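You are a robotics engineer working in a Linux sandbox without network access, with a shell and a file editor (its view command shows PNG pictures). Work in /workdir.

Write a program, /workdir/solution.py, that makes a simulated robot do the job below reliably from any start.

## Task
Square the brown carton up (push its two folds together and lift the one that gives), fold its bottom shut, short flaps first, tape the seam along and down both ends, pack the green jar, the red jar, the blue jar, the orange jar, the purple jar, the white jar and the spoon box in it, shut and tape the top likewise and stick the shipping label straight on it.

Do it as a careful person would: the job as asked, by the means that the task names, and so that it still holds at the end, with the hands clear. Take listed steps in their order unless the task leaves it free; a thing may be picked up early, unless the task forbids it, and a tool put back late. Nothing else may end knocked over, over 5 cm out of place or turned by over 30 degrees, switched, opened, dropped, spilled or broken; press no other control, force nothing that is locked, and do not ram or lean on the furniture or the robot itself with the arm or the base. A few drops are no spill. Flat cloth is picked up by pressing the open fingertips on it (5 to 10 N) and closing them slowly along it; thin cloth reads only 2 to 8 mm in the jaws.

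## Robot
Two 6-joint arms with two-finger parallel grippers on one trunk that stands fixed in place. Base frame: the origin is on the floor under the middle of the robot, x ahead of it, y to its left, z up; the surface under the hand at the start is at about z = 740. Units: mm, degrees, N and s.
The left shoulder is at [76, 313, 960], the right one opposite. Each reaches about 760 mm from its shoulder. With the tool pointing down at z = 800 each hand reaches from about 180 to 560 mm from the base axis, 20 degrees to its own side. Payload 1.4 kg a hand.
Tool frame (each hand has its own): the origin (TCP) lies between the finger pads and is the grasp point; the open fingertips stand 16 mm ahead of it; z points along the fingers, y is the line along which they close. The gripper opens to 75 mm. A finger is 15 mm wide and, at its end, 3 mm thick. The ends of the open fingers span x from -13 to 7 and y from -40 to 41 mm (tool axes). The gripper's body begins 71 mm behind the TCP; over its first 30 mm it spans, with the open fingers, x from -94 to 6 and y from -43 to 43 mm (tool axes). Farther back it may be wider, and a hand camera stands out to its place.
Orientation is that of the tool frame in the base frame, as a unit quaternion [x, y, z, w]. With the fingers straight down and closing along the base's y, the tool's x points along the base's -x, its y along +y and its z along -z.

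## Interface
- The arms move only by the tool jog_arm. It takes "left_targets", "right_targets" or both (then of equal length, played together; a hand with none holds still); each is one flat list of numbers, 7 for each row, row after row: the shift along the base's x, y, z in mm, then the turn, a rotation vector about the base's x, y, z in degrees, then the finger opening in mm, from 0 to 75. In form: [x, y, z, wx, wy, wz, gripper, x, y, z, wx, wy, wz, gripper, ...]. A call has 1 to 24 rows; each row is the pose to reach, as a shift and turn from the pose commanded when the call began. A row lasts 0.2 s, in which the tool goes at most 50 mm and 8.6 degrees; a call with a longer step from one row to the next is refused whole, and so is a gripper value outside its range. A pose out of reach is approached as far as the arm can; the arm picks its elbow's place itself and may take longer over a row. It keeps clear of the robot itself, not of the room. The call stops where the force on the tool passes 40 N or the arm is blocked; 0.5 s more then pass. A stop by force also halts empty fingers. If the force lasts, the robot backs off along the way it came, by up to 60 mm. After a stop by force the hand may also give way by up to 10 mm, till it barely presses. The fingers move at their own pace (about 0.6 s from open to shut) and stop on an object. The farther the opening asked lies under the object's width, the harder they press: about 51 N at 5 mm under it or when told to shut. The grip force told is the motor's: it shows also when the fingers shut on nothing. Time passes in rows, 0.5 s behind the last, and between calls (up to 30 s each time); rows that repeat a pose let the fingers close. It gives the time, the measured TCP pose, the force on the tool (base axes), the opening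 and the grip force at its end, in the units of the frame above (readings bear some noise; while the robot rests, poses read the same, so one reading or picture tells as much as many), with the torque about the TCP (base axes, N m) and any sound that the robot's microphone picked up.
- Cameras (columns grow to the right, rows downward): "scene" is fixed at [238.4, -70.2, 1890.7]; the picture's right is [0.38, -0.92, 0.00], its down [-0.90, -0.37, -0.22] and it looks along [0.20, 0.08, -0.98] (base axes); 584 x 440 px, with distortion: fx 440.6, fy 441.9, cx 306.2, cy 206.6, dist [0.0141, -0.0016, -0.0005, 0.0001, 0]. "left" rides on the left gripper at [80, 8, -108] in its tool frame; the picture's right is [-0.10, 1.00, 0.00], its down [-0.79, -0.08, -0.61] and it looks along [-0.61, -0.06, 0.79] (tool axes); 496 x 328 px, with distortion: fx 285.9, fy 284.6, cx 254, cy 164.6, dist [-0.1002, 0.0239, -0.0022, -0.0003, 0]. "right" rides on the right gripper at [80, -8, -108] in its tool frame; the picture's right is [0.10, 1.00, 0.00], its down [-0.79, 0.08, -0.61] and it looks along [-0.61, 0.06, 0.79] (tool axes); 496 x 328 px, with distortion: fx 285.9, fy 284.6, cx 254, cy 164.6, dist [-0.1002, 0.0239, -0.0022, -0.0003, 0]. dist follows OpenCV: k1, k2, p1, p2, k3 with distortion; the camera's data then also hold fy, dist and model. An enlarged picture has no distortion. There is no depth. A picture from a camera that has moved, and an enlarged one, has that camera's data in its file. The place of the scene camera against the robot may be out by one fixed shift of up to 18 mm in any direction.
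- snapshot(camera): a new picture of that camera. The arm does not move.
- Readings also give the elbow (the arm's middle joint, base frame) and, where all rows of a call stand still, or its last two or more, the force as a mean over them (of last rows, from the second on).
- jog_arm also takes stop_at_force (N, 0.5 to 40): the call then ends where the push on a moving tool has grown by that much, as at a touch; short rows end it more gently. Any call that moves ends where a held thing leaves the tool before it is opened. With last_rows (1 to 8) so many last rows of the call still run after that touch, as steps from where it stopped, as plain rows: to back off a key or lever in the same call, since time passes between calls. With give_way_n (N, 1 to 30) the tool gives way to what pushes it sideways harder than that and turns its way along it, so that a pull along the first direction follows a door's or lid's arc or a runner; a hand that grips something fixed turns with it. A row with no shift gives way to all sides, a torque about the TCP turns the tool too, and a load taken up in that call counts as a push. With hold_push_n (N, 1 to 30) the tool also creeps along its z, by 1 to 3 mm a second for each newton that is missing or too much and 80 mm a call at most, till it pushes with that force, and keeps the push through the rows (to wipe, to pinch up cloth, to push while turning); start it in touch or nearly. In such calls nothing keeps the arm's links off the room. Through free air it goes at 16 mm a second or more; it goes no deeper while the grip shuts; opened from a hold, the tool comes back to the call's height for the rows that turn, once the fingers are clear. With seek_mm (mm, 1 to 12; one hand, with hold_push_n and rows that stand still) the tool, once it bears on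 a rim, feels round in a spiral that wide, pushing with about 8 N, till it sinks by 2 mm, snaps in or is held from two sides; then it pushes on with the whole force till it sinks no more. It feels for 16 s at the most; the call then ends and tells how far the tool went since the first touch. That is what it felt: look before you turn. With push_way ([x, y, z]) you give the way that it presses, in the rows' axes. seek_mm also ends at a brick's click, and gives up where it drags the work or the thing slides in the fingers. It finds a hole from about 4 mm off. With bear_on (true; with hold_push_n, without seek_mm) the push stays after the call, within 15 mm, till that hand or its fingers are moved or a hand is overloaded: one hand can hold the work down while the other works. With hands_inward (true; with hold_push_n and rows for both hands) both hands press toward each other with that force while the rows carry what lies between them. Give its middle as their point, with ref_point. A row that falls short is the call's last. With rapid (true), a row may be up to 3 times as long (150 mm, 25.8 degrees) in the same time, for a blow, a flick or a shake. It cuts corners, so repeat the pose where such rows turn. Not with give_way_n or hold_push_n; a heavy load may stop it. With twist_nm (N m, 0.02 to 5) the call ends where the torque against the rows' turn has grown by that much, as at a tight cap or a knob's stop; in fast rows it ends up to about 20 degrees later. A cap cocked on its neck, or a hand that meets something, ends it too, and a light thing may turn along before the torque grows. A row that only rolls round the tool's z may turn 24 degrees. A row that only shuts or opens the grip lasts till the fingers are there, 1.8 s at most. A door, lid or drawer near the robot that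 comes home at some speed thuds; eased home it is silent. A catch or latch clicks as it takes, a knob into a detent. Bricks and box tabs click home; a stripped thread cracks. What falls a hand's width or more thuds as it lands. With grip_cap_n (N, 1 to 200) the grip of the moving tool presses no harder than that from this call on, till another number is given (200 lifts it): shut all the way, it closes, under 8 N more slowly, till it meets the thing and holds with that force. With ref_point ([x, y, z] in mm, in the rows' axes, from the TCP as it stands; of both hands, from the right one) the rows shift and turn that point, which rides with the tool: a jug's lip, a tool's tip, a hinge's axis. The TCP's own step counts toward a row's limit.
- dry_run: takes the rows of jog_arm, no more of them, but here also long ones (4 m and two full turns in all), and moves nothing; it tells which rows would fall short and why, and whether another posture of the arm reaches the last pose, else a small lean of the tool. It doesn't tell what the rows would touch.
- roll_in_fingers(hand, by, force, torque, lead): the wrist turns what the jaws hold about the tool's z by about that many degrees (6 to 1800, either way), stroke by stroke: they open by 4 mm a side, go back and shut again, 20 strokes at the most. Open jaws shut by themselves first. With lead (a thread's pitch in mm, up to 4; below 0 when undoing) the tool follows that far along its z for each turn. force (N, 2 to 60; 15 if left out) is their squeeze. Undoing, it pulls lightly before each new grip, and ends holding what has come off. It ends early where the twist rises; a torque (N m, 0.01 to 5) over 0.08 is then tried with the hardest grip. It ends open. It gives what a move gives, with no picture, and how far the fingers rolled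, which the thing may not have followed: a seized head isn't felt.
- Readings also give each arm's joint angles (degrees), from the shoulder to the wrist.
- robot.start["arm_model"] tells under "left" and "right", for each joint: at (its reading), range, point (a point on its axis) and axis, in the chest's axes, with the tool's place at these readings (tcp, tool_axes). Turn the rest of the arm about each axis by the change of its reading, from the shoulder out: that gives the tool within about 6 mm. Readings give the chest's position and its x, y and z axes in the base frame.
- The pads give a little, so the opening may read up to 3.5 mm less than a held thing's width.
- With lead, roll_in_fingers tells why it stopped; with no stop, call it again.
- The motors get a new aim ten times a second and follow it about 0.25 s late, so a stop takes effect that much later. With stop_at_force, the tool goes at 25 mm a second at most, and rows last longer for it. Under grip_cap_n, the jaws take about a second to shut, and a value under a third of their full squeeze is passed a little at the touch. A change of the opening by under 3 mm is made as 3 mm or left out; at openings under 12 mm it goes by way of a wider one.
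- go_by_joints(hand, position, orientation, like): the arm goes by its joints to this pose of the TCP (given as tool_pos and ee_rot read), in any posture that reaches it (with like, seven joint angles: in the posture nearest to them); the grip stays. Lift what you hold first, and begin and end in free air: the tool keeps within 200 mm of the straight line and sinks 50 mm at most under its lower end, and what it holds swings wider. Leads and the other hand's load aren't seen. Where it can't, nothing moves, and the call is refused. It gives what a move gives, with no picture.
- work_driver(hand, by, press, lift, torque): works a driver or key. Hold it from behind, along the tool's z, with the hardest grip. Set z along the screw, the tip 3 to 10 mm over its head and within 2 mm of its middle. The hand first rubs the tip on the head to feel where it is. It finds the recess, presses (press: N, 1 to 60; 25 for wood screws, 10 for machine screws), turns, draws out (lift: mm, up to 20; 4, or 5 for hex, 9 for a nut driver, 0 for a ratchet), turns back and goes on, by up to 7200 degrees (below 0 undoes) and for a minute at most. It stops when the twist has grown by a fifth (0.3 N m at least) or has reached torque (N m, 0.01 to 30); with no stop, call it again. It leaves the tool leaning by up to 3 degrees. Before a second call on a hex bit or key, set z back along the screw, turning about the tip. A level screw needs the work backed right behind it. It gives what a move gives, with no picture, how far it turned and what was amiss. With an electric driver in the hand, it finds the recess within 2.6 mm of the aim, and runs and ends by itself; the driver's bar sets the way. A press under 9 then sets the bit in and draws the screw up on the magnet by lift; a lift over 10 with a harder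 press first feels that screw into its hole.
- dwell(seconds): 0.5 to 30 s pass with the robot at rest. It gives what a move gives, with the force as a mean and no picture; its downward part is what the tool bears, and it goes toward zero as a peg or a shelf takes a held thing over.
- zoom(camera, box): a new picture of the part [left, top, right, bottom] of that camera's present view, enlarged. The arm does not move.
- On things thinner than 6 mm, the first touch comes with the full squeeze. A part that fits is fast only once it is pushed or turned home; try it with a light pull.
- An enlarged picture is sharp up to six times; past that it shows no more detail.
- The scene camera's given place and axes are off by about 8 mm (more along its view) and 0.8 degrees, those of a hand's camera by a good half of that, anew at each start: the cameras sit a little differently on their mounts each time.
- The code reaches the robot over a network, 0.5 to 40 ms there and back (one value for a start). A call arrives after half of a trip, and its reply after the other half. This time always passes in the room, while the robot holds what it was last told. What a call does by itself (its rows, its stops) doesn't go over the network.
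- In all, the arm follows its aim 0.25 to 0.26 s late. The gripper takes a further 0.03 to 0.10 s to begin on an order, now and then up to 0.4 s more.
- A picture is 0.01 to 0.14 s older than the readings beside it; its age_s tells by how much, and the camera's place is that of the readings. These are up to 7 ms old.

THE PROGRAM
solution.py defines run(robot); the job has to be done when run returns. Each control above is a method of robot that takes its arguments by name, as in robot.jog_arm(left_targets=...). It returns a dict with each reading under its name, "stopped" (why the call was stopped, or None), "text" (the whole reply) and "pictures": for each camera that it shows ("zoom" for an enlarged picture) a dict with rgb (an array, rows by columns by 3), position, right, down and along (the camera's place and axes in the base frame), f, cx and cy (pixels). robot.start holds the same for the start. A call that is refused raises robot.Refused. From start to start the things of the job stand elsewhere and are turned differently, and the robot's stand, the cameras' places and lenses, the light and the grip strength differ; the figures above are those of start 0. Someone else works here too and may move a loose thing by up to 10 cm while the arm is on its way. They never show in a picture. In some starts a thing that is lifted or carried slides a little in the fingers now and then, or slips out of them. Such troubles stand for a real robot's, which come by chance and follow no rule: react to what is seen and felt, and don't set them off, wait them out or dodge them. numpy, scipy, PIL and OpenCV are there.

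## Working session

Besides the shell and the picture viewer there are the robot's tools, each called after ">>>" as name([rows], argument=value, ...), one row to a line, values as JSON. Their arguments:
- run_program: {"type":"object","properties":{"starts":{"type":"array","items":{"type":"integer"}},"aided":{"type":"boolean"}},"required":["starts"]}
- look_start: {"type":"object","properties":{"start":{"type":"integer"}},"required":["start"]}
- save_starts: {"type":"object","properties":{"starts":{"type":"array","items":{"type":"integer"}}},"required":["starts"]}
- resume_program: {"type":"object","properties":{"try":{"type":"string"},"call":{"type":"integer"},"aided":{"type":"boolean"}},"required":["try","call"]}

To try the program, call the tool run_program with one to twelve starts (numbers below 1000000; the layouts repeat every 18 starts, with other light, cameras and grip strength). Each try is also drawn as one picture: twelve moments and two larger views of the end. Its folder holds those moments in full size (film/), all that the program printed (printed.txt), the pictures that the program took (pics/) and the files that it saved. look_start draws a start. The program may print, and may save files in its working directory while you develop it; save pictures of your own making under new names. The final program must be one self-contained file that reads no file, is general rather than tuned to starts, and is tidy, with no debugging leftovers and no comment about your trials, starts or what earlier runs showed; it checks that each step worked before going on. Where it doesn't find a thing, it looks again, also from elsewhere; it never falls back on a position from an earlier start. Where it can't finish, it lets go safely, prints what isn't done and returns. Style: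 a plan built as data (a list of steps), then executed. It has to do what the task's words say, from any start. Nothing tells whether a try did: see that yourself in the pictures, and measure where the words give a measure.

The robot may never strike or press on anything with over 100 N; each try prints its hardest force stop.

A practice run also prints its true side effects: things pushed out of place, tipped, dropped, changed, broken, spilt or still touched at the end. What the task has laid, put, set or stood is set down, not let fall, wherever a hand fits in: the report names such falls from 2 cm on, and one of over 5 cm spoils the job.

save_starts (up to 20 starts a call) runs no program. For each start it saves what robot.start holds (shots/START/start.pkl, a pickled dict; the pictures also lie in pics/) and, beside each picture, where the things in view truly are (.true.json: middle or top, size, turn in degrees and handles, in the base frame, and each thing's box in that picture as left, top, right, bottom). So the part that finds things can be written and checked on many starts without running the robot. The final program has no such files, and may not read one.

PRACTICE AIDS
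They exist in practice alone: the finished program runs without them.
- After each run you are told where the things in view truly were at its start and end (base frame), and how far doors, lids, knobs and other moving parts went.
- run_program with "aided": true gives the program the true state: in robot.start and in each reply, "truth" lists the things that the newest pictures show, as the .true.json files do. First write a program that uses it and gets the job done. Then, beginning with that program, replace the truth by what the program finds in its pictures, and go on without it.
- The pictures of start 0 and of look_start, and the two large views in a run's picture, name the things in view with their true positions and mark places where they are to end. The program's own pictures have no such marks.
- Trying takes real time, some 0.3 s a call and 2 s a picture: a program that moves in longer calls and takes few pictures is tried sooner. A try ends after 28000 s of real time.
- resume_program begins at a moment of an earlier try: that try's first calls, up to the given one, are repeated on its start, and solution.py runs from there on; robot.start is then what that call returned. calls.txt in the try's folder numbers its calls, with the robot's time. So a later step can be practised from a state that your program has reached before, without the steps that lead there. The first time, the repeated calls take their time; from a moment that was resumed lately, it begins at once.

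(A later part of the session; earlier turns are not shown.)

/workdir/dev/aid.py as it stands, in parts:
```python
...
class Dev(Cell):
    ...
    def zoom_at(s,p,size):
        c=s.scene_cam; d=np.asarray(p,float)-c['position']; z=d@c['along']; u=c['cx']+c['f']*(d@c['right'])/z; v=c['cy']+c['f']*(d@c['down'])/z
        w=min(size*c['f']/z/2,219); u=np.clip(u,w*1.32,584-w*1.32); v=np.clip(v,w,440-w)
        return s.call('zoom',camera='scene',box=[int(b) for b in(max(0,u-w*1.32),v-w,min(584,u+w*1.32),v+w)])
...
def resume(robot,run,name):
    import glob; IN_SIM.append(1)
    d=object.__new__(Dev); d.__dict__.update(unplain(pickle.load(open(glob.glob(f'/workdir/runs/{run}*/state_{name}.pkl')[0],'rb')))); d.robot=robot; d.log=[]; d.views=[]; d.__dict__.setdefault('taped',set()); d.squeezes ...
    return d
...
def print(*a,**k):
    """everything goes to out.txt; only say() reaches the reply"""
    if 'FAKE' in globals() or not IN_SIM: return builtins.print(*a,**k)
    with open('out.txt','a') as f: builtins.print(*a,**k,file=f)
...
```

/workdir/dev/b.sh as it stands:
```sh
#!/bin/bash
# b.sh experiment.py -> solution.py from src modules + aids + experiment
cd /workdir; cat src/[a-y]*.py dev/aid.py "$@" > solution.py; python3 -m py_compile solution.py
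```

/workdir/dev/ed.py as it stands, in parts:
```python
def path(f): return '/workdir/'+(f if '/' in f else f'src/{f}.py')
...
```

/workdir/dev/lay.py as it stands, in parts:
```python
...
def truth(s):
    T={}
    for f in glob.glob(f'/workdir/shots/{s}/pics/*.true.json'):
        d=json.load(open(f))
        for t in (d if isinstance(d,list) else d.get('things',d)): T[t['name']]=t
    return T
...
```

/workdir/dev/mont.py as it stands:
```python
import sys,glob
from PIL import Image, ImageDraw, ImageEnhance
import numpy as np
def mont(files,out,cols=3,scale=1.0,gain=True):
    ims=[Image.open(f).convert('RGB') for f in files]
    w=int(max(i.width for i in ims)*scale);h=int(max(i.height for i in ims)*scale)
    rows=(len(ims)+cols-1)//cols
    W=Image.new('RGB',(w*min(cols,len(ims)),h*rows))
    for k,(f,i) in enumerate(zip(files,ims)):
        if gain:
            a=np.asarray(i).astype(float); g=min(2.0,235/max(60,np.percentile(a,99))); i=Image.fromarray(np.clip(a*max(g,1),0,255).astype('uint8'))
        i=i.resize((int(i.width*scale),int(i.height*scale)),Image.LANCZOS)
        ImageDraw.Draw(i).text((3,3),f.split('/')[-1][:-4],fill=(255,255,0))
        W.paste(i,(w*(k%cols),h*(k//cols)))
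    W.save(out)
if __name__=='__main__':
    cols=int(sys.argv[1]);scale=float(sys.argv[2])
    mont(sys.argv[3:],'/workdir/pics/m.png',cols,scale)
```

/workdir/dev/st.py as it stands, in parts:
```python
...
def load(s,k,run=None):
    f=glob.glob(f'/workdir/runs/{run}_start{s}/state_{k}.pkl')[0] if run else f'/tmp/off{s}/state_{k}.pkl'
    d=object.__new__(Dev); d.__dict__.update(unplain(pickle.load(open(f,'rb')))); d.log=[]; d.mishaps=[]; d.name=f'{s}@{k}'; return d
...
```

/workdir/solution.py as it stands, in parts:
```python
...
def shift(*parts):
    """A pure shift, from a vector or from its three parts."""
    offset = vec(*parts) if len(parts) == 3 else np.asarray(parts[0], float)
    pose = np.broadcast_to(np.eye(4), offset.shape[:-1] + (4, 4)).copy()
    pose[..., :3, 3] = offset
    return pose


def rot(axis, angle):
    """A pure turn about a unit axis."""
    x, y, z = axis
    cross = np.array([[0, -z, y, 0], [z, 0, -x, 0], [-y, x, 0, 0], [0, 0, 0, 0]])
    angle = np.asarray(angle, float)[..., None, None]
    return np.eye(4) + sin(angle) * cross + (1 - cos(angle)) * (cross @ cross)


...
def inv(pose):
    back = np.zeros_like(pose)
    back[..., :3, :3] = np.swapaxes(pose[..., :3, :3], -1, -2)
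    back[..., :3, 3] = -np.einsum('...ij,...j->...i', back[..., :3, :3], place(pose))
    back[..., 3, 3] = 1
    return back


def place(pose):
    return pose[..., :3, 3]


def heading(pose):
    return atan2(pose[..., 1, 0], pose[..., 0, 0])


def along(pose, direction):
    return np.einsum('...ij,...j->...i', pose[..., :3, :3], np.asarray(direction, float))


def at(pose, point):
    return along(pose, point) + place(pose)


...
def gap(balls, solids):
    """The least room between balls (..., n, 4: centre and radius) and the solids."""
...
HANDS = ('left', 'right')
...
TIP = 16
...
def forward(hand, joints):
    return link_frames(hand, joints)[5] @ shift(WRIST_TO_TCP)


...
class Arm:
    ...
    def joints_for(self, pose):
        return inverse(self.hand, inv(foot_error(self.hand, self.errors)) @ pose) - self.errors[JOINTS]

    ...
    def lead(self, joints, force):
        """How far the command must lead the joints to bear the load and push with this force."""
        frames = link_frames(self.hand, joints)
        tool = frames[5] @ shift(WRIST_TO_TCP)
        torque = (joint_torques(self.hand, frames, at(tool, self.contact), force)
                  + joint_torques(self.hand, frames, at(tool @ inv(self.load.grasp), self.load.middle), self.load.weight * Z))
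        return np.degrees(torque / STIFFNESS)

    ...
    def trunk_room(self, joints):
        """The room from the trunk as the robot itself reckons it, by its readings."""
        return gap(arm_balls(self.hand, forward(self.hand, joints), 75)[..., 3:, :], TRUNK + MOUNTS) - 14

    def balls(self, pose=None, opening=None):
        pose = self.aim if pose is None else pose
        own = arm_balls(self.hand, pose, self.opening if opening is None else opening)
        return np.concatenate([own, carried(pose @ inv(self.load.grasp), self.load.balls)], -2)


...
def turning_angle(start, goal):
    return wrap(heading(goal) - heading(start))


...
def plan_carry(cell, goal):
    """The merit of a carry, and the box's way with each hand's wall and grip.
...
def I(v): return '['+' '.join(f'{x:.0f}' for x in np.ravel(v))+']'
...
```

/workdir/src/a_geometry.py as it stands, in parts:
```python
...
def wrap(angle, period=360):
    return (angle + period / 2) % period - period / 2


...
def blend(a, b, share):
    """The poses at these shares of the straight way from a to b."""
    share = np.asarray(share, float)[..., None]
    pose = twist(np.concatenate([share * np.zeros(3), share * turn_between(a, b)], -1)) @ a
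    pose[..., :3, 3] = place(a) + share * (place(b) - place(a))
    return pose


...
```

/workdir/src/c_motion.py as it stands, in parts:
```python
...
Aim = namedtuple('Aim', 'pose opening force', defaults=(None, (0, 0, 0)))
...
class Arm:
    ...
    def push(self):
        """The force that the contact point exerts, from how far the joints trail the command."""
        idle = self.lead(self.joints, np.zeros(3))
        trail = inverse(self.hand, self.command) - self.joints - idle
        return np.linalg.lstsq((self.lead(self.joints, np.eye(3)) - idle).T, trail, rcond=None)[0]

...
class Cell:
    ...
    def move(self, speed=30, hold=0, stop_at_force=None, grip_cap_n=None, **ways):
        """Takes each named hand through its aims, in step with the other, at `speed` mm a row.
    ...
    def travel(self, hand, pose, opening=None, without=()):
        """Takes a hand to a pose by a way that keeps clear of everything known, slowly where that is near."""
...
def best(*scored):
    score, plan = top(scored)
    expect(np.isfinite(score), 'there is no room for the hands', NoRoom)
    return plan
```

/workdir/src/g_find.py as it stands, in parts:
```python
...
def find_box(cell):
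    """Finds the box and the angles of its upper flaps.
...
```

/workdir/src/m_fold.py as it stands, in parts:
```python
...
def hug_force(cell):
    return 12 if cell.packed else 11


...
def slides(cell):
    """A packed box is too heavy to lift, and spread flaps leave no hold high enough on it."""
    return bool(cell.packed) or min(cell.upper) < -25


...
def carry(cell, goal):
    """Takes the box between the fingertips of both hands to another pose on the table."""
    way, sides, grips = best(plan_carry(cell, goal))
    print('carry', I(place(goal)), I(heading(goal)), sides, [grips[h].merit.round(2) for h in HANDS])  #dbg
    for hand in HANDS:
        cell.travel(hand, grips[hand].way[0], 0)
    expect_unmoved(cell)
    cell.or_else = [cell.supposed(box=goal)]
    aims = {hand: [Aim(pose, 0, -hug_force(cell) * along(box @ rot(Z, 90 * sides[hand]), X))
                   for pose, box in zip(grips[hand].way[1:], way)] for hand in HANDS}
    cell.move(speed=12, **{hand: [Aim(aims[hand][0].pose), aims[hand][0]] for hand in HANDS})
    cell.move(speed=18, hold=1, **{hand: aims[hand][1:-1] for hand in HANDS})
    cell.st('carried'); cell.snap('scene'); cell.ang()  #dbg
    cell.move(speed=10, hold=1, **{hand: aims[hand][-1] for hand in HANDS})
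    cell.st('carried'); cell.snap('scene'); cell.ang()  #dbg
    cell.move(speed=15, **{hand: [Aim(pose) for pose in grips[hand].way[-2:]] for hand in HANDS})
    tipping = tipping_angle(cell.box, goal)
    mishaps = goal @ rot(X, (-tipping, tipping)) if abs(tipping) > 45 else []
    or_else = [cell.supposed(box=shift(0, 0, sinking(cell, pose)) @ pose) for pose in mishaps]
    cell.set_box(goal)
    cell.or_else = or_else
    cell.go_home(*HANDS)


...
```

```bash
cd /workdir; cat dev/st.py | head -60; cat > /tmp/t6.py <<'E'
import sys; sys.path.insert(0,'/workdir/dev'); sys.path.insert(0,'/workdir')
from st import *
import solution as S, numpy as np, glob, builtins
P=builtins.print
for run,s,goal in (('068',56,(460,20,146)),('068',66,(420,-40,146)),('068',71,(460,20,154)),('070',99,(420,60,162)),('068',61,(380,-80,162)),('068',62,(440,-40,146)),('069',76,(440,-40,138)),('068',59,(460,-80,146))):
    d=load(str(s),18,run)
    g=shift(goal[0],goal[1],place(d.box)[2])@rot(Z,goal[2])
    if abs(turning_angle(d.box,g))>90: g=g@rot(Z,180)
    sc,pl=plan_carry(d,g)
    if pl is None: P(s,'none'); continue
    boxes,sides,grips=pl
    P(run,s,I(place(d.box)),I(heading(d.box)),'->',goal,round(sc,2),sides,d.upper)
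    for h in HANDS:
        w=grips[h].way; wall=boxes[0]@rot(Z,90*sides[h]); loc=inv(wall)@w[1]
        j=d.arms[h].joints_for(w[1:-1]); F=-12*along(boxes@rot(Z,90*sides[h]),X)
        ld=d.arms[h].lead(j,F); tip=at(forward(h,j+ld),TIP*Z)-at(forward(h,j),TIP*Z)
        P('   ',h,'tip',I(at(loc,TIP*Z)),'z',along(loc,Z).round(2),'x',along(loc,X).round(2),'j0',I(j[0]),'j1',I(j[-1]),'give',I(along(inv(wall),tip[0])),I(along(inv(boxes[-1]@rot(Z,90*sides[h])),tip[-1])))
E
python3 /tmp/t6.py
```

```text
"""load(start,step) -> offline cell; draw(cells) -> pics/m.png"""
import sys,glob,pickle,time; sys.path.insert(0,'/workdir')
from solution import *
import solution as S
def load(s,k,run=None):
    f=glob.glob(f'/workdir/runs/{run}_start{s}/state_{k}.pkl')[0] if run else f'/tmp/off{s}/state_{k}.pkl'
    d=object.__new__(Dev); d.__dict__.update(unplain(pickle.load(open(f,'rb')))); d.log=[]; d.mishaps=[]; d.name=f'{s}@{k}'; return d
def px(p): return np.int32(np.stack([(620-p[...,1])/2.6,(900-p[...,0])/2.6],-1))
def plot(d,marks=(),boxes=()):
    im=np.full((320,470,3),255,'uint8'); cv2.rectangle(im,tuple(px(d.table[0]).tolist()),tuple(px(d.table[1]).tolist()),(225,225,225),-1)
    col={'carton':(60,120,170),GUN:(0,0,220),FEEDER:(90,70,60),'board':(200,200,160),'clutter':(220,170,120),'robot':(120,120,120),'green jar':(0,160,0),'red jar':(0,0,200),'blue jar':(220,80,0),'orange jar':(0,140,255),'purple jar':(160,0,130),'white jar':(170,170,170),SPOON_BOX:(0,210,230)}
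    for n,ss in d.things.items():
        for s in ss:
            if n in col:
                c=corners(s); c=c[c[:,2]>700] if n=='board' else c
                cv2.polylines(im,[cv2.convexHull(px(c))],True,col[n],1+(n in ITEMS))
    for b in BASE.values(): cv2.circle(im,tuple(px(b).tolist()),4,(0,0,0),-1)
    for B in boxes: cv2.polylines(im,[cv2.convexHull(px(carried(B,box_outline(45,45))))],True,(0,160,0),1)
    for p,yaw,c in marks:
        a=px(np.asarray(p,float)); b=px(np.asarray(p,float)[:2]+12*vec(cos(yaw),sin(yaw))); cv2.line(im,tuple(a.tolist()),tuple(b.tolist()),c,1)
    cv2.putText(im,d.name,(5,20),0,0.6,(0,0,0),2); return im
def draw(ims,cols=3):
    ims=list(ims)+[np.full_like(ims[0],255)]*(-len(ims)%cols)
    cv2.imwrite('/workdir/pics/m.png',np.vstack([np.hstack(ims[i:i+cols]) for i in range(0,len(ims),cols)]))
def survey_of(s):
    st,O=pickle.load(open(f'/tmp/sv/{s}.pkl','rb')); d=object.__new__(Dev); d.__dict__.update(unplain(st)); V=[]
    for o in O:
        v=object.__new__(HandView if 'hand' in o else View); v.__dict__.update(unplain(o)); v.clear=np.float32(v.clear); V.append(v)
    return d,V
def surveyed(): return sorted((int(f.split('/')[-1][:-4]) for f in glob.glob('/tmp/sv/*.pkl')),key=lambda s:s%18)
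068 56 [382 38 789] [108] -> (460, 20, 146) 0.86 {'left': 3, 'right': 1} (np.float64(90.0), np.float64(49.0), np.float64(90.0), np.float64(49.0))
    left tip [81 -2 5] z [-0.6 -0.7 -0.4] x [-0.   0.5 -0.9] j0 [12 67 59 72 24 -91] j1 [9 45 109 -17 35 -22] give [-33 10 11] [-37 20 8]
    right tip [81 -2 4] z [-0.6 -0.4 -0.7] x [-0.   0.9 -0.5] j0 [58 19 142 -24 91 -43] j1 [24 30 118 13 49 -106] give [-42 -5 38] [-45 12 35]
068 66 [396 -43 789] [109] -> (420, -40, 146) 1.63 {'left': 3, 'right': 1} (np.float64(90.0), np.float64(49.0), np.float64(90.0), np.float64(49.0))
    left tip [81 43 5] z [-0.6 -0.6 -0.5] x [-0.   0.6 -0.8] j0 [19 67 53 66 34 -69] j1 [18 35 121 -17 46 -11] give [-40 10 16] [-35 19 10]
    right tip [81 -47 4] z [-0.6 -0.4 -0.7] x [-0.   0.9 -0.5] j0 [53 14 149 -28 88 -44] j1 [25 17 139 4 50 -104] give [-42 -4 40] [-45 13 35]
068 71 [398 0 789] [107] -> (460, 20, 154) 0.97 {'left': 3, 'right': 1} (np.float64(90.0), np.float64(49.0), np.float64(90.0), np.float64(49.0))
    left tip [81 -2 5] z [-0.6 -0.7 -0.4] x [-0.   0.5 -0.9] j0 [17 71 49 71 27 -81] j1 [11 41 120 -32 46 -11] give [-35 9 12] [-36 20 7]
    right tip [81 -2 4] z [-0.7 -0.4 -0.6] x [-0.   0.9 -0.5] j0 [55 20 151 -40 96 -42] j1 [20 33 119 8 40 -110] give [-35 -4 37] [-33 10 30]
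070 99 [378 98 789] [116] -> (420, 60, 162) 1.63 {'left': 3, 'right': 1} (np.float64(90.0), np.float64(49.0), np.float64(90.0), np.float64(49.0))
    left tip [81 -47 5] z [-0.6 -0.6 -0.5] x [-0.   0.6 -0.8] j0 [10 62 62 65 31 -73] j1 [8 37 118 -19 47 -7] give [-38 10 15] [-32 19 10]
    right tip [81 46 3] z [-0.6  0.  -0.8] x [-0. -1. -0.] j0 [51 21 135 -9 103 108] j1 [22 40 102 14 64 42] give [-49 -2 43] [-33 9 26]
068 61 [393 -23 789] [110] -> (380, -80, 162) 1.74 {'left': 3, 'right': 1} (np.float64(82.0), np.float64(49.0), np.float64(90.0), np.float64(49.0))
    left tip [81 -2 5] z [-0.6 -0.6 -0.5] x [-0.   0.6 -0.8] j0 [21 66 54 56 29 -67] j1 [32 31 133 -42 63 8] give [-39 9 13] [-28 14 16]
    right tip [81 1 3] z [-0.6  0.  -0.8] x [ 0. -1. -0.] j0 [42 12 149 -12 102 109] j1 [5 24 128 13 60 28] give [-51 -3 44] [-27 7 20]
068 62 [393 -42 789] [108] -> (440, -40, 146) 1.32 {'left': 3, 'right': 1} (np.float64(90.0), np.float64(49.0), np.float64(90.0), np.float64(49.0))
    left tip [81 -2 5] z [-0.6 -0.7 -0.4] x [ 0.   0.5 -0.9] j0 [21 71 50 60 22 -70] j1 [18 45 111 -26 41 -12] give [-34 8 11] [-35 21 7]
    right tip [81 1 3] z [-0.6 -0.1 -0.8] x [-0.  -1.   0.2] j0 [37 11 156 -21 93 111] j1 [12 30 123 9 61 53] give [-51 0 42] [-34 14 23]
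069 76 [417 -40 789] [110] -> (440, -40, 138) 1.47 {'left': 3, 'right': 1} (np.float64(90.0), np.float64(49.0), np.float64(90.0), np.float64(49.0))
    left tip [81 43 5] z [-0.6 -0.7 -0.4] x [-0.   0.5 -0.9] j0 [16 68 54 63 25 -75] j1 [15 42 114 -19 35 -21] give [-35 9 12] [-37 20 8]
    right tip [81 -46 4] z [-0.6 -0.1 -0.8] x [ 0.   1.  -0.2] j0 [58 20 135 -8 103 -54] j1 [38 14 144 -11 76 -94] give [-40 -11 35] [-53 2 47]
068 59 [418 -2 789] [102] -> (460, -80, 146) -inf {'left': 0, 'right': 2} (np.float64(90.0), np.float64(49.0), np.float64(90.0), np.float64(49.0))Traceback (most recent call last):
  File "/tmp/t6.py", line 14, in <module>
    w=grips[h].way; wall=boxes[0]@rot(Z,90*sides[h]); loc=inv(wall)@w[1]
      ~~~~~^^^
TypeError: 'NoneType' object is not subscriptable
```

```bash
cd /workdir; cat dev/x18.py; grep -n "def resume" -A22 dev/aid.py; grep -n "^def go" -A40 dev/aid.py; grep -n "^== 18" runs/068_start66/out.txt runs/070_start99/out.txt runs/068_start71/out.txt; grep -n -A8 "^== 18" runs/068_start66/out.txt | cut -c1-250; grep -n -A8 "^== 18" runs/070_start99/out.txt | cut -c1-250
```

```text
def run(robot): go(Dev(robot))
52:def resume(robot,run,name):
53-    import glob; IN_SIM.append(1)
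54-    d=object.__new__(Dev); d.__dict__.update(unplain(pickle.load(open(glob.glob(f'/workdir/runs/{run}*/state_{name}.pkl')[0],'rb')))); d.robot=robot; d.log=[]; d.views=[]; d.__dict__.setdefault('taped',set()); d.squeezes=d.squeezes or [] if not isinstance(d.squeezes,int) else []; d.__dict__.setdefault('lost',set()); d.__dict__.setdefault('doubted',{}); d.packed=d.packed if isinstance(d.packed,dict) else {n:planned_seat(n) for n in d.packed}; [a.__dict__.setdefault('stopped',False) for a in d.arms.values()]
55-    return d
56-def truth_things(d):
57-    for n,t in d.truth.items():
58-        T=on_table(*t['centre'][:2],t.get('yaw',0)) if 'centre' in t else None
59-        if n.endswith('jar'): d.things[n]=[drum(T,24,56)]
60-        if n=='spoon box': d.things[n]=[block(T,(-58,-17,0),(58,17,32))]
61-def true_box(d,bottom_up):
62-    """pose of the upright carton (z up) from the truth"""
63-    t=d.truth['brown carton']
64-    c=np.array(t['centre'],float); near=d.guess
65-    yaw=heading(near)+wrap(t['yaw']-heading(near),180); y=along(rot(Z,yaw),Y); s=np.sign((place(near)-c)@y)
66-    T=shift(c+s*76.75*y)@rot(Z,yaw); T[2,3]=TABLE+(HALF_FLAT if bottom_up else 49); return T
67-def true_gun(d):
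68-    g=d.truth['red tape gun']; return on_table(*g['handles'][0][:2],g['yaw'])@shift(0,0,GUN_LEVEL)
69-def gun_now(d,tag=''):
70-    g=d.truth['red tape gun']; a=d.arms['right']; G=a.pose@inv(d.grasp)
71-    print(tag,GUN,I(g['centre']),I(g['handles'][0]),g['yaw'],g['tilt'],'' if 'red tape gun' in d.fresh else 'STALE','model',I(at(G,(92.7,17.8,0))),I(place(G)))
72-def tape_rep(d,seam,tag,pic=230):
73-    R=d.arms['right']; L=d.arms['left']; p=at(inv(seam)@R.pose,R.contact); Gn=inv(seam)@R.pose@inv(TAPE_GRASP)
74-    if pic: d.zoom_at(at(R.pose,R.contact),pic)
135:def go(d,first=0,last=99):
136-    t0=time.time(); k=first
137-    try:
138-        for k,step in list(enumerate(PLAN))[first:last]:
139-            print(f'== {k} {step.name} [call {d.n} t={d.t:.0f} real {time.time()-t0:.0f} cpu {time.process_time():.0f} mem {resource.getrusage(resource.RUSAGE_SELF).ru_maxrss//1024}]'); d.mark(str(k))
140-            if not attempt(d,step): say('FAILED',k,step.name,getattr(d,'troubles',[])); return
141-            if k==2: print(compare_truth(d))
142-        d.mark(str(k+1)); say('done',getattr(d,'troubles',[]))
143-    except Exception:
144-        import traceback; print(traceback.format_exc()); say('CRASH',k,traceback.format_exc()[-200:])
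145-    finally:
146-        print('memory',resource.getrusage(resource.RUSAGE_SELF).ru_maxrss//1024,'cpu',round(time.process_time()))
runs/068_start66/out.txt:228:== 18 tape the top [call 915 t=1768 real 1845 cpu 198 mem 290]
runs/070_start99/out.txt:250:== 18 tape the top [call 954 t=1907 real 2227 cpu 263 mem 293]
runs/068_start71/out.txt:215:== 18 tape the top [call 841 t=1617 real 1864 cpu 241 mem 282]
228:== 18 tape the top [call 915 t=1768 real 1845 cpu 198 mem 290]
229-stand -inf 1.67
230-carry [420 -40 789] [146] {'left': 3, 'right': 1} [np.float64(1.88), np.float64(1.85)]
231-strayed 0 [921] carried |L p[404 35 804] e[-26 -16 10] F[-2.5 -0.3 -0.7] w0 |R p[377 -45 840] e[41 36 47] F[  3.3   8.9 -11.6] w0
232-     lw=89 rw=89 bbf=90 lbf=90 rbf=90 fbf=90 btf=77 ltf=89 rtf=89 ftf=52 [433 -12 787] y-60 t90
233-[923] carried |L p[404 35 804] e[-26 -16 10] F[-2.5 -0.3 -0.7] w0 |R p[377 -45 840] e[41 36 47] F[  3.3   8.9 -11.6] w0
234-     lw=89 rw=89 bbf=90 lbf=90 rbf=90 fbf=90 btf=77 ltf=89 rtf=89 ftf=52 [433 -12 787] y-60 t90
235-<box 0.63 skew -2><box 0.58 skew -3>seen [88 40 88 40]   box [323 -168 789] [100] err [1 -1 -2] yaw 0.3     lw=89? rw=89 bbf=90? lbf=90? rbf=90 fbf=90? btf=40 ltf=87 rtf=87 ftf=40 [404 -152 787] y-80 t90
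236-stand -inf -inf
250:== 18 tape the top [call 954 t=1907 real 2227 cpu 263 mem 293]
251-stand -inf 1.41
252-carry [420 60 789] [162] {'left': 3, 'right': 1} [np.float64(2.12), np.float64(1.77)]
253-strayed 0 [961] carried |L p[465 101 803] e[-24 -22 9] F[-0.4 -2.3 -1.4] w0 |R p[449 8 830] e[11 39 38] F[ 1.9 -3.6 -3.1] w0
254-     lw=92 rw=92 bbf=90 lbf=90 rbf=90 fbf=90 btf=52 ltf=88 rtf=88 ftf=46 [439 121 787] y-67 t90
255-[963] carried |L p[465 100 803] e[-25 -22 9] F[-0.4 -2.3 -1.3] w0 |R p[450 8 830] e[11 39 37] F[ 1.9 -3.6 -3.1] w0
256-     lw=92 rw=92 bbf=90 lbf=90 rbf=90 fbf=90 btf=52 ltf=88 rtf=88 ftf=46 [439 121 787] y-67 t90
257-<box 0.59 skew 2>seen [83 49 86 48]   box [372 80 789] [106] err [-1 -3 -2] yaw -0.9     lw=92 rw=92? bbf=90? lbf=90 rbf=90? fbf=90? btf=52 ltf=88 rtf=88? ftf=46 [448 99 787] y-73 t90
258-stand -inf -inf
```

```bash
cd /workdir; cat > /tmp/e.py <<'E'
import sys; sys.path.insert(0,'/workdir/dev'); from ed import *
sub('m_fold',"cell.move(speed=18, hold=1, **{hand: aims[hand][1:-1] for hand in HANDS})","cell.move(speed=6 if slides(cell) else 18, hold=1, **{hand: aims[hand][1:-1] for hand in HANDS})")
E
python3 /tmp/e.py; cat > dev/x31.py <<'E'
def run(robot):
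    d=resume(robot,'068_start71','18'); d.mishaps=[]
    g=shift(460,20,place(d.box)[2])@rot(Z,154)
    if abs(turning_angle(d.box,g))>90: g=g@rot(Z,180)
    carry(d,g); find_box(d)
E
dev/b.sh dev/x31.py; sed -n 215,225p runs/068_start71/out.txt | cut -c1-250
```

```text
== 18 tape the top [call 841 t=1617 real 1864 cpu 241 mem 282]
stand -inf 1.1
carry [460 20 789] [154] {'left': 3, 'right': 1} [np.float64(0.91), np.float64(1.15)]
strayed 0 [848] carried |L p[466 69 802] e[-32 -23 8] F[-0.8  1.3  0.4] w0 |R p[443 -21 831] e[20 30 39] F[ 1.2 -0.1 -2. ] w0
     lw=89 rw=89 bbf=90? lbf=90 rbf=90 fbf=90 btf=83 ltf=89 rtf=90 ftf=40 [460 29 787] y-66 t90
[850] carried |L p[466 69 802] e[-32 -23 8] F[-0.8  1.3  0.4] w0 |R p[443 -21 831] e[20 30 39] F[ 1.2 -0.1 -2. ] w0
     lw=89 rw=89 bbf=90? lbf=90 rbf=90 fbf=90 btf=83 ltf=89 rtf=90 ftf=40 [460 29 787] y-66 t90
<box 0.63 skew -1><box 0.62 skew -2>seen [92 50 88 42]   box [396 -46 789] [107] err [3 -0 -2] yaw -0.3     lw=89? rw=89 bbf=90? lbf=90? rbf=90? fbf=90? btf=51 ltf=87? rtf=88 ftf=42? [464 -16 787] y-72 t90
stand -inf 1.24
carry [460 20 789] [154] {'left': 3, 'right': 1} [np.float64(1.78), np.float64(1.26)]
strayed 0 [878] carried |L p[422 90 801] e[-35 -22 7] F[-0.2  2.1  1.1] w0 |R p[406 -3 829] e[23 29 37] F[ 1.2  0.5 -0.8] w0
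```

>>> resume_program(try="068_start71", call=841, aided=true)

```text
start 71: the program ran to its end; ended at 1687 s after 31 calls; force stops 0; side effects: none; picture: runs/073_start71/film.png
truly, at the start (base frame, mm): brown carton middle [309.0, 81.0, 742.0], turned -92.0 degrees; green jar middle [281.0, 329.0, 768.0], turned -97.0 degrees; brown carton inside top [269.0, 83.0, 818.0], turned -92.0 degrees; red jar middle [360.0, 329.0, 768.0], turned -92.0 degrees; blue jar middle [556.0, 74.0, 768.0], turned 177.0 degrees; orange jar middle [232.0, 435.0, 768.0], turned -162.0 degrees; purple jar middle [594.0, 240.0, 768.0], turned 88.0 degrees; white jar middle [273.0, 245.0, 768.0], turned 140.0 degrees; spoon box middle [467.0, 262.0, 756.0], turned 166.0 degrees; shipping label middle [441.0, -425.0, 815.0], turned -87.0 degrees; brown carton back wall middle [302.0, -68.0, 751.0], turned to 178.0 degrees (shut 90.0, open 0.0); brown carton back bottom flap middle [219.0, -65.0, 751.0], turned to 0.0 degrees (shut 90.0, open 0.0); brown carton front bottom flap middle [225.0, 85.0, 742.0], turned to 0.0 degrees (shut 90.0, open 0.0); brown carton left wall middle [310.0, 116.0, 748.0], turned to 2.0 degrees (shut 90.0, open 0.0); brown carton left bottom flap middle [230.0, 120.0, 748.0], turned to 0.0 degrees (shut 90.0, open 0.0); brown carton right wall middle [301.0, -104.0, 744.0], turned to 2.0 degrees (shut 90.0, open 0.0)
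truly, at the end (base frame, mm): brown carton middle [463.0, -12.0, 787.0], turned -73.0 degrees; orange jar middle [407.0, 10.0, 775.0], turned 127.0 degrees; white jar middle [420.0, -42.0, 773.0], turned 13.0 degrees; spoon box middle [403.0, -107.0, 763.0], turned -164.0 degrees; shipping label middle [441.0, -425.0, 815.0], turned -87.0 degrees; red tape gun middle [309.0, -317.0, 769.0], turned 71.0 degrees; label feeder middle [466.0, -423.0, 777.0], turned -87.0 degrees; brown carton right top flap middle [411.0, -106.0, 831.0], turned to 87.6 degrees (shut 90.0, open 0.0); red baby shorts middle [434.0, 520.0, 768.0], its own corners (two of the hem, then the upper outer ends) [[416.0, 465.0, 745.0], [380.0, 536.0, 745.0], [438.0, 559.0, 745.0], [470.0, 564.0, 746.0]], the middle of its top edge [425.0, 597.0, 773.0], 33% lying open; brown carton right wall middle [422.0, -142.0, 787.0], turned to 89.1 degrees (shut 90.0, open 0.0); laundry basket middle [438.0, 525.0, 772.0], turned -90.0 degrees; brown carton back top flap middle [345.0, -50.0, 857.0], turned to 51.2 degrees (shut 90.0, open 0.0); brown carton left wall middle [357.0, 71.0, 787.0], turned to 89.1 degrees (shut 90.0, open 0.0); brown carton left top flap middle [369.0, 35.0, 831.0], turned to 86.9 degrees (shut 90.0, open 0.0); brown carton back wall middle [316.0, -59.0, 787.0], turned to 90.9 degrees (shut 90.0, open 0.0); brown carton front top flap middle [439.0, -19.0, 862.0], turned to 41.6 degrees (shut 90.0, open 0.0)
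truly, parts that move: brown carton back wall turns from 90 (shut) to 0 (open) degrees: 178 at the start, 45 to 178 on the way, 90.9 at the end; brown carton back bottom flap turns from 90 (shut) to 0 (open) degrees: 0 at the start, 0 to 90.4 on the way, 90 at the end; brown carton front bottom flap turns from 90 (shut) to 0 (open) degrees: 0 at the start, 0 to 90.3 on the way, 90 at the end; brown carton left wall turns from 90 (shut) to 0 (open) degrees: 2 at the start, 2 to 135 on the way, 89.1 at the end; brown carton left bottom flap turns from 90 (shut) to 0 (open) degrees: 0 at the start, 0 to 159.4 on the way, 89.7 at the end; brown carton right wall turns from 90 (shut) to 0 (open) degrees: 2 at the start, 2 to 135 on the way, 89.1 at the end; brown carton left top flap turns from 90 (shut) to 0 (open) degrees: 0 at the start, -92.7 to 97.7 on the way, 86.9 at the end; brown carton front top flap turns from 90 (shut) to 0 (open) degrees: 0 at the start, -1.7 to 90.3 on the way, 41.6 at the end
```

```bash
cd /workdir; cut -c1-250 runs/073_start71/out.txt; tail -32 runs/073_start71/calls.txt | cut -c1-150
```

```text
carry [460 20 789] [154] {'left': 3, 'right': 1} [np.float64(0.91), np.float64(1.15)]
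strayed 0 [849] carried |L p[466 70 801] e[-32 -22 7] F[-0.8  0.7  0.2] w0 |R p[439 -20 830] e[16 31 38] F[ 1.5 -1.2 -2. ] w0
     lw=89? rw=89 bbf=90? lbf=90? rbf=90? fbf=90 btf=85 ltf=89 rtf=91 ftf=38 [457 29 787] y-68 t90
[851] carried |L p[466 70 802] e[-32 -22 8] F[-0.8  0.7  0.2] w0 |R p[439 -20 830] e[16 31 38] F[ 1.5 -1.2 -2. ] w0
     lw=89? rw=89 bbf=90? lbf=90? rbf=90? fbf=90 btf=85 ltf=89 rtf=91 ftf=38 [457 29 787] y-68 t90
<box 0.62 skew -2><box 0.62 skew -1>seen [93 50 88 42]   box [394 -41 789] [106] err [2 -1 -2] yaw 0.2     lw=89 rw=89 bbf=90? lbf=90? rbf=90? fbf=90? btf=51 ltf=87 rtf=88 ftf=42? [463 -12 787] y-73 t90
841 1617.3 s jog_arm
842 1623.3 s jog_arm
843 1625.2 s jog_arm
844 1634.7 s jog_arm
845 1638.1 s jog_arm
846 1638.1 s snapshot
847 1639.8 s jog_arm
848 1645.3 s jog_arm
849 1646.3 s jog_arm
850 1646.3 s snapshot
851 1647.2 s jog_arm
852 1647.3 s snapshot
853 1648.8 s jog_arm
854 1651.9 s jog_arm
855 1656.7 s jog_arm
856 1656.7 s snapshot
857 1658.5 s jog_arm
858 1659.5 s dwell
859 1659.6 s snapshot
860 1661.4 s jog_arm
861 1664.3 s jog_arm
862 1665.3 s dwell
863 1665.3 s snapshot
864 1668.1 s jog_arm
865 1671.9 s jog_arm
866 1672.9 s dwell
867 1672.9 s snapshot
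868 1675.5 s jog_arm
869 1680.7 s jog_arm
870 1681.7 s dwell
871 1681.7 s snapshot
872 1687.0 s jog_arm
```

```bash
cd /workdir; cat > dev/x31.py <<'E'
def run(robot):
    d=cell=resume(robot,'068_start71','18'); d.mishaps=[]
    goal=shift(460,20,place(d.box)[2])@rot(Z,154)
    if abs(turning_angle(d.box,goal))>90: goal=goal@rot(Z,180)
    way, sides, grips = best(plan_carry(cell, goal))
    for hand in HANDS:
        cell.travel(hand, grips[hand].way[0], 0)
    aims = {hand: [Aim(pose, 0, -hug_force(cell) * along(box @ rot(Z, 90 * sides[hand]), X))
                   for pose, box in zip(grips[hand].way[1:], way)] for hand in HANDS}
    def rep(tag,box):
        d.zoom_at(place(box),330); t=d.truth['brown carton']; c=np.array(t['centre'],float); yaw=heading(box)+wrap(t['yaw']-heading(box),180); y=along(rot(Z,yaw),Y); s=np.sign((place(box)-c)@y); B=shift(c+s*76.75*y)@rot(Z,yaw); B[2,3]=789
        print(tag,'box err',I(at(inv(box),place(B))),I(yaw-heading(box)),t.get('tilt'),*[(h[0],I(at(inv(B@rot(Z,90*sides[h]))@d.arms[h].pose,TIP*Z)),along(inv(B@rot(Z,90*sides[h])),d.arms[h].push()).round(1)) for h in HANDS])
    cell.move(speed=12, **{hand: [Aim(aims[hand][0].pose)] for hand in HANDS}); rep('touch',way[0])
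    cell.move(speed=12, **{hand: [aims[hand][0]] for hand in HANDS}); rep('squeezed',way[0])
    for k in (1,2,3):
        for s in (0.33,0.67,1):
            cell.move(speed=6, **{hand: Aim(blend(aims[hand][k].pose,aims[hand][k+1].pose,s),0,aims[hand][k].force*(1-s)+s*aims[hand][k+1].force) for hand in HANDS}); rep(f'{k} {s}',blend(way[k],way[k+1],s))
E
dev/b.sh dev/x31.py
```

```text
(no output)
```

>>> resume_program(try="068_start71", call=841, aided=true)

```text
start 71: the program ran to its end; ended at 1650 s after 26 calls; force stops 0; side effects: carton back top is still touched; carton front top is still touched; picture: runs/074_start71/film.png
truly, at the start (base frame, mm): brown carton middle [309.0, 81.0, 742.0], turned -92.0 degrees; green jar middle [281.0, 329.0, 768.0], turned -97.0 degrees; brown carton inside top [269.0, 83.0, 818.0], turned -92.0 degrees; red jar middle [360.0, 329.0, 768.0], turned -92.0 degrees; blue jar middle [556.0, 74.0, 768.0], turned 177.0 degrees; orange jar middle [232.0, 435.0, 768.0], turned -162.0 degrees; purple jar middle [594.0, 240.0, 768.0], turned 88.0 degrees; white jar middle [273.0, 245.0, 768.0], turned 140.0 degrees; spoon box middle [467.0, 262.0, 756.0], turned 166.0 degrees; shipping label middle [441.0, -425.0, 815.0], turned -87.0 degrees; brown carton back wall middle [302.0, -68.0, 751.0], turned to 178.0 degrees (shut 90.0, open 0.0); brown carton back bottom flap middle [219.0, -65.0, 751.0], turned to 0.0 degrees (shut 90.0, open 0.0); brown carton front bottom flap middle [225.0, 85.0, 742.0], turned to 0.0 degrees (shut 90.0, open 0.0); brown carton left wall middle [310.0, 116.0, 748.0], turned to 2.0 degrees (shut 90.0, open 0.0); brown carton left bottom flap middle [230.0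, 120.0, 748.0], turned to 0.0 degrees (shut 90.0, open 0.0); brown carton right wall middle [301.0, -104.0, 744.0], turned to 2.0 degrees (shut 90.0, open 0.0)
truly, at the end (base frame, mm): brown carton middle [448.0, 24.0, 787.0], turned -74.0 degrees; green jar middle [328.0, 77.0, 775.0], turned -113.0 degrees; red jar middle [387.0, 93.0, 775.0], turned -104.0 degrees; blue jar middle [325.0, 30.0, 775.0], turned -111.0 degrees; orange jar middle [393.0, 46.0, 775.0], turned 126.0 degrees; shipping label middle [441.0, -425.0, 815.0], turned -87.0 degrees; brown carton front top flap middle [424.0, 16.0, 861.0], turned to 42.3 degrees (shut 90.0, open 0.0); brown carton right top flap middle [395.0, -70.0, 830.0], turned to 89.1 degrees (shut 90.0, open 0.0); brown carton back top flap middle [337.0, -11.0, 841.0], turned to 78.3 degrees (shut 90.0, open 0.0); brown carton left top flap middle [355.0, 72.0, 830.0], turned to 88.8 degrees (shut 90.0, open 0.0); brown carton right wall middle [406.0, -106.0, 787.0], turned to 89.1 degrees (shut 90.0, open 0.0); brown carton right bottom flap middle [395.0, -70.0, 745.0], turned to 89.7 degrees (shut 90.0, open 0.0); brown carton left wall middle [344.0, 109.0, 787.0], turned to 89.1 degrees (shut 90.0, open 0.0); brown carton back wall middle [301.0, -21.0, 787.0], turned to 90.9 degrees (shut 90.0, open 0.0); brown carton back bottom flap middle [338.0, -10.0, 742.0], turned to 90.0 degrees (shut 90.0, open 0.0); red tape gun middle [309.0, -317.0, 769.0], turned 71.0 degrees
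truly, parts that move: brown carton back wall turns from 90 (shut) to 0 (open) degrees: 178 at the start, 90.9 to 178 on the way, 90.9 at the end; brown carton back bottom flap turns from 90 (shut) to 0 (open) degrees: 0 at the start, 0 to 90 on the way, 90 at the end; brown carton front bottom flap turns from 90 (shut) to 0 (open) degrees: 0 at the start, 0 to 0 on the way, 0 at the end; brown carton left wall turns from 90 (shut) to 0 (open) degrees: 2 at the start, 2 to 89.1 on the way, 89.1 at the end; brown carton left bottom flap turns from 90 (shut) to 0 (open) degrees: 0 at the start, 0 to 0 on the way, 0 at the end; brown carton right wall turns from 90 (shut) to 0 (open) degrees: 2 at the start, 2 to 89.1 on the way, 89.1 at the end; brown carton left top flap turns from 90 (shut) to 0 (open) degrees: 87.6 at the start, 87.6 to 89.7 on the way, 88.8 at the end; brown carton right top flap turns from 90 (shut) to 0 (open) degrees: 87.4 at the start, 87.4 to 89.7 on the way, 89.1 at the end
```

```bash
cd /workdir; cut -c1-250 runs/074_start71/out.txt; ls runs/074_start71/pics | tail -30
```

```text
touch box err [8 1 0] [1] 90 ('l', '[84 -11 4]', array([-0.7, -2.2, -1.7])) ('r', '[52 -15 46]', array([ -5. ,  -1.2, -13.7]))
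squeezed box err [9 23 0] [-1] 90 ('l', '[82 -4 10]', array([-4.8, -0.4,  0.4])) ('r', '[18 -2 55]', array([ 1.6,  1. , -1.6]))
1 0.33 box err [11 27 0] [-5] 90 ('l', '[84 -1 12]', array([-3.1,  0.4,  0.6])) ('r', '[12 4 56]', array([-1.1, -0.4, -2.9]))
1 0.67 box err [14 32 0] [-9] 90 ('l', '[84 3 14]', array([-2.3,  0.4,  0.3])) ('r', '[4 10 58]', array([-1.1, -0.3, -2.7]))
1 1 box err [17 36 0] [-13] 90 ('l', '[85 7 15]', array([-1.7,  0.3,  0.4])) ('r', '[-3 14 60]', array([-2.8, -1.2, -3.7]))
2 0.33 box err [21 40 0] [-17] 90 ('l', '[86 12 15]', array([-0.2,  1.1,  1. ])) ('r', '[-10 17 61]', array([-6.1, -2.6, -6. ]))
2 0.67 box err [25 43 0] [-21] 90 ('l', '[87 16 16]', array([-0.6,  0.6,  0. ])) ('r', '[-17 21 60]', array([-3.6, -1.4, -4.6]))
2 1 box err [30 46 0] [-24] 90 ('l', '[88 20 15]', array([0.1, 1. , 0.5])) ('r', '[-24 26 59]', array([-3.5, -1.8, -4.2]))
3 0.33 box err [36 49 0] [-28] 90 ('l', '[89 25 15]', array([1. , 0.4, 1.1])) ('r', '[-32 30 56]', array([-2.2, -1.3, -3.6]))
3 0.67 box err [42 51 0] [-32] 90 ('l', '[92 28 14]', array([0.6, 0.3, 0.4])) ('r', '[-37 33 53]', array([-2.9, -2. , -4. ]))
3 1 box err [48 53 0] [-36] 90 ('l', '[95 31 14]', array([-0. ,  1.2,  0.2])) ('r', '[-41 37 48]', array([-2. , -1.4, -3.7]))
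910_zoom.json
910_zoom.png
912_zoom.json
912_zoom.png
914_zoom.json
914_zoom.png
916_zoom.json
916_zoom.png
918_zoom.json
918_zoom.png
920_zoom.json
920_zoom.png
922_zoom.json
922_zoom.png
924_zoom.json
924_zoom.png
926_zoom.json
926_zoom.png
928_zoom.json
928_zoom.png
930_zoom.json
930_zoom.png
```

```bash
cd /workdir; python3 dev/mont.py 2 1 runs/074_start71/pics/910_zoom.png runs/074_start71/pics/912_zoom.png; tail -27 runs/074_start71/calls.txt | head -9 | cut -c1-400; ls runs/074_start71 runs/074_start71/film
```

```text
841 1617.3 s jog_arm
842 1623.2 s jog_arm
843 1625.2 s jog_arm
844 1635.2 s jog_arm
845 1638.6 s jog_arm
846 1639.5 s jog_arm
847 1639.5 s zoom
848 1640.8 s jog_arm
849 1640.9 s zoom
runs/074_start71:
calls.txt
film
film.png
out.txt
pics
printed.txt
solution.py

runs/074_start71/film:
00_1613s.png
01_1613s.png
02_1613s.png
03_1613s.png
04_1613s.png
05_1613s.png
06_1650s.png
07_1650s.png
08_1650s.png
09_1650s.png
10_1650s.png
11_1650s.png
```

View /workdir/pics/m.png

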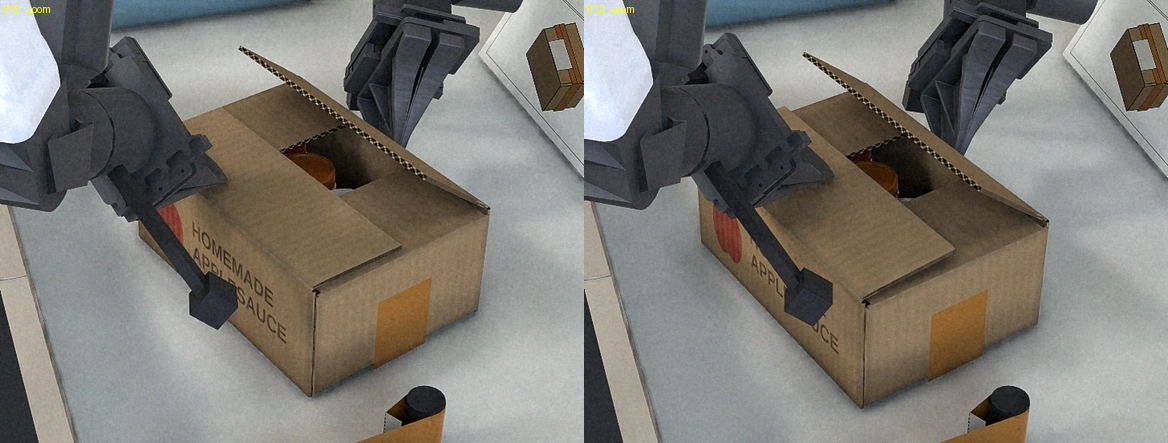

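```bash
cd /workdir; cat > /tmp/t7.py <<'E'
import sys; sys.path.insert(0,'/workdir/dev'); sys.path.insert(0,'/workdir')
from st import *
import solution as S, numpy as np, glob, builtins
P=builtins.print
for run,s,goal in (('068',71,(460,20,154)),('068',66,(420,-40,146)),('070',99,(420,60,162)),('068',61,(380,-80,162))):
    d=load(str(s),18,run)
    g=shift(goal[0],goal[1],place(d.box)[2])@rot(Z,goal[2])
    if abs(turning_angle(d.box,g))>90: g=g@rot(Z,180)
    sc,(boxes,sides,grips)=plan_carry(d,g)
    P(run,s)
    for h in HANDS:
        got=[]; d.play=lambda rows,**k: got.extend(rows)
        a=d.arms[h]; d.travel(h,grips[h].way[0],0); wall=boxes[0]@rot(Z,90*sides[h])
        if h=='right':
            for r in got[-16:]:
                p=r[h].pose; b=a.balls(p,0)
                P('  ',I(at(inv(wall)@p,TIP*Z)),I(a.joints_for(p)),'box',I(gap(b,d.things['carton'])),'trunk',I(a.trunk_room(a.joints_for(p))))
        a.aim=grips[h].way[0]; a.opening=0
E
python3 /tmp/t7.py
```

```text
068 71
   [46 -26 87] [55 9 143 -29 99 -35] box [6] trunk [81]
   [50 -27 81] [56 10 144 -30 99 -37] box [4] trunk [75]
   [55 -27 75] [57 11 145 -31 100 -40] box [3] trunk [67]
   [59 -27 69] [58 11 146 -32 101 -42] box [2] trunk [58]
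   [64 -27 64] [59 12 147 -33 102 -44] box [1] trunk [48]
   [64 -27 64] [59 12 147 -33 102 -44] box [1] trunk [48]
   [67 -25 57] [59 13 148 -34 101 -44] box [-3] trunk [44]
   [71 -22 50] [59 13 149 -35 101 -43] box [-1] trunk [40]
   [74 -19 43] [58 14 149 -36 100 -43] box [-2] trunk [36]
   [78 -17 36] [58 15 150 -37 100 -43] box [-2] trunk [33]
   [82 -14 29] [58 16 151 -38 100 -42] box [2] trunk [30]
   [86 -11 23] [58 16 152 -39 99 -42] box [6] trunk [27]
   [90 -8 16] [58 17 153 -40 99 -41] box [10] trunk [24]
   [94 -5 10] [58 18 154 -41 98 -41] box [14] trunk [22]
   [99 -2 4] [58 18 155 -41 98 -40] box [19] trunk [19]
   [99 -2 4] [58 18 155 -41 98 -40] box [19] trunk [19]
068 66
   [35 -6 108] [49 -3 145 -17 99 -45] box [15] trunk [96]
   [38 -10 100] [50 -2 145 -18 99 -45] box [11] trunk [95]
   [41 -14 92] [50 -1 146 -19 98 -45] box [8] trunk [93]
   [45 -17 85] [51 0 146 -20 97 -45] box [4] trunk [89]
   [49 -21 77] [51 1 147 -20 97 -44] box [1] trunk [82]
   [53 -24 69] [51 2 147 -21 96 -44] box [-2] trunk [75]
   [57 -27 62] [52 3 148 -22 95 -44] box [-2] trunk [69]
   [62 -30 54] [52 4 149 -23 95 -44] box [-3] trunk [62]
   [66 -33 47] [53 5 149 -24 94 -44] box [-1] trunk [55]
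   [71 -36 40] [53 6 150 -25 93 -44] box [-2] trunk [48]
   [77 -38 32] [54 7 150 -26 92 -43] box [-3] trunk [40]
   [82 -41 25] [54 8 151 -27 92 -43] box [2] trunk [33]
   [87 -43 18] [54 9 152 -27 91 -43] box [7] trunk [26]
   [93 -45 11] [55 10 152 -28 90 -43] box [13] trunk [19]
   [99 -47 4] [55 11 153 -29 90 -43] box [19] trunk [12]
   [99 -47 4] [55 11 153 -29 90 -43] box [19] trunk [12]
070 99
   [38 58 116] [44 7 129 -2 95 94] box [25] trunk [128]
   [43 56 104] [45 8 130 -2 96 96] box [19] trunk [118]
   [47 54 94] [46 9 131 -3 97 97] box [14] trunk [110]
   [50 52 86] [46 10 131 -4 97 98] box [11] trunk [103]
   [54 51 78] [47 11 132 -4 98 99] box [7] trunk [96]
   [58 50 70] [47 12 133 -5 98 100] box [4] trunk [90]
   [62 49 63] [48 12 134 -5 99 101] box [0] trunk [83]
   [66 48 55] [49 13 134 -6 99 102] box [-3] trunk [76]
   [70 47 47] [49 14 135 -7 100 103] box [-2] trunk [68]
   [75 46 40] [50 15 136 -7 101 104] box [-3] trunk [61]
   [79 46 32] [50 15 136 -8 101 105] box [-1] trunk [54]
   [84 46 25] [51 16 137 -8 102 106] box [3] trunk [47]
   [89 46 18] [52 17 138 -9 102 108] box [8] trunk [40]
   [94 46 10] [52 18 139 -10 103 109] box [13] trunk [32]
   [99 46 3] [53 19 139 -10 104 110] box [19] trunk [25]
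   [99 46 3] [53 19 139 -10 104 110] box [19] trunk [25]
068 61
   [75 65 88] [30 -3 135 20 100 82] box [28] trunk [109]
   [77 53 81] [33 -3 137 18 100 87] box [24] trunk [103]
   [80 43 76] [35 -3 139 15 101 91] box [22] trunk [97]
   [83 34 71] [36 -3 141 13 101 95] box [20] trunk [89]
   [86 25 66] [38 -3 143 11 101 99] box [19] trunk [81]
   [90 17 62] [40 -3 144 8 102 102] box [18] trunk [72]
   [94 9 58] [42 -3 146 6 102 106] box [18] trunk [63]
   [99 1 53] [44 -3 148 4 103 110] box [21] trunk [54]
   [99 1 53] [44 -3 148 4 103 110] box [21] trunk [54]
   [98 1 45] [44 -1 149 1 103 110] box [18] trunk [53]
   [98 0 37] [44 1 150 -2 103 110] box [17] trunk [53]
   [97 0 28] [44 3 150 -5 103 110] box [17] trunk [53]
   [98 0 20] [44 5 151 -7 103 110] box [17] trunk [47]
   [98 1 12] [44 7 152 -10 103 111] box [18] trunk [40]
   [99 1 3] [44 9 153 -13 103 111] box [19] trunk [33]
   [99 1 3] [44 9 153 -13 103 111] box [19] trunk [33]
```

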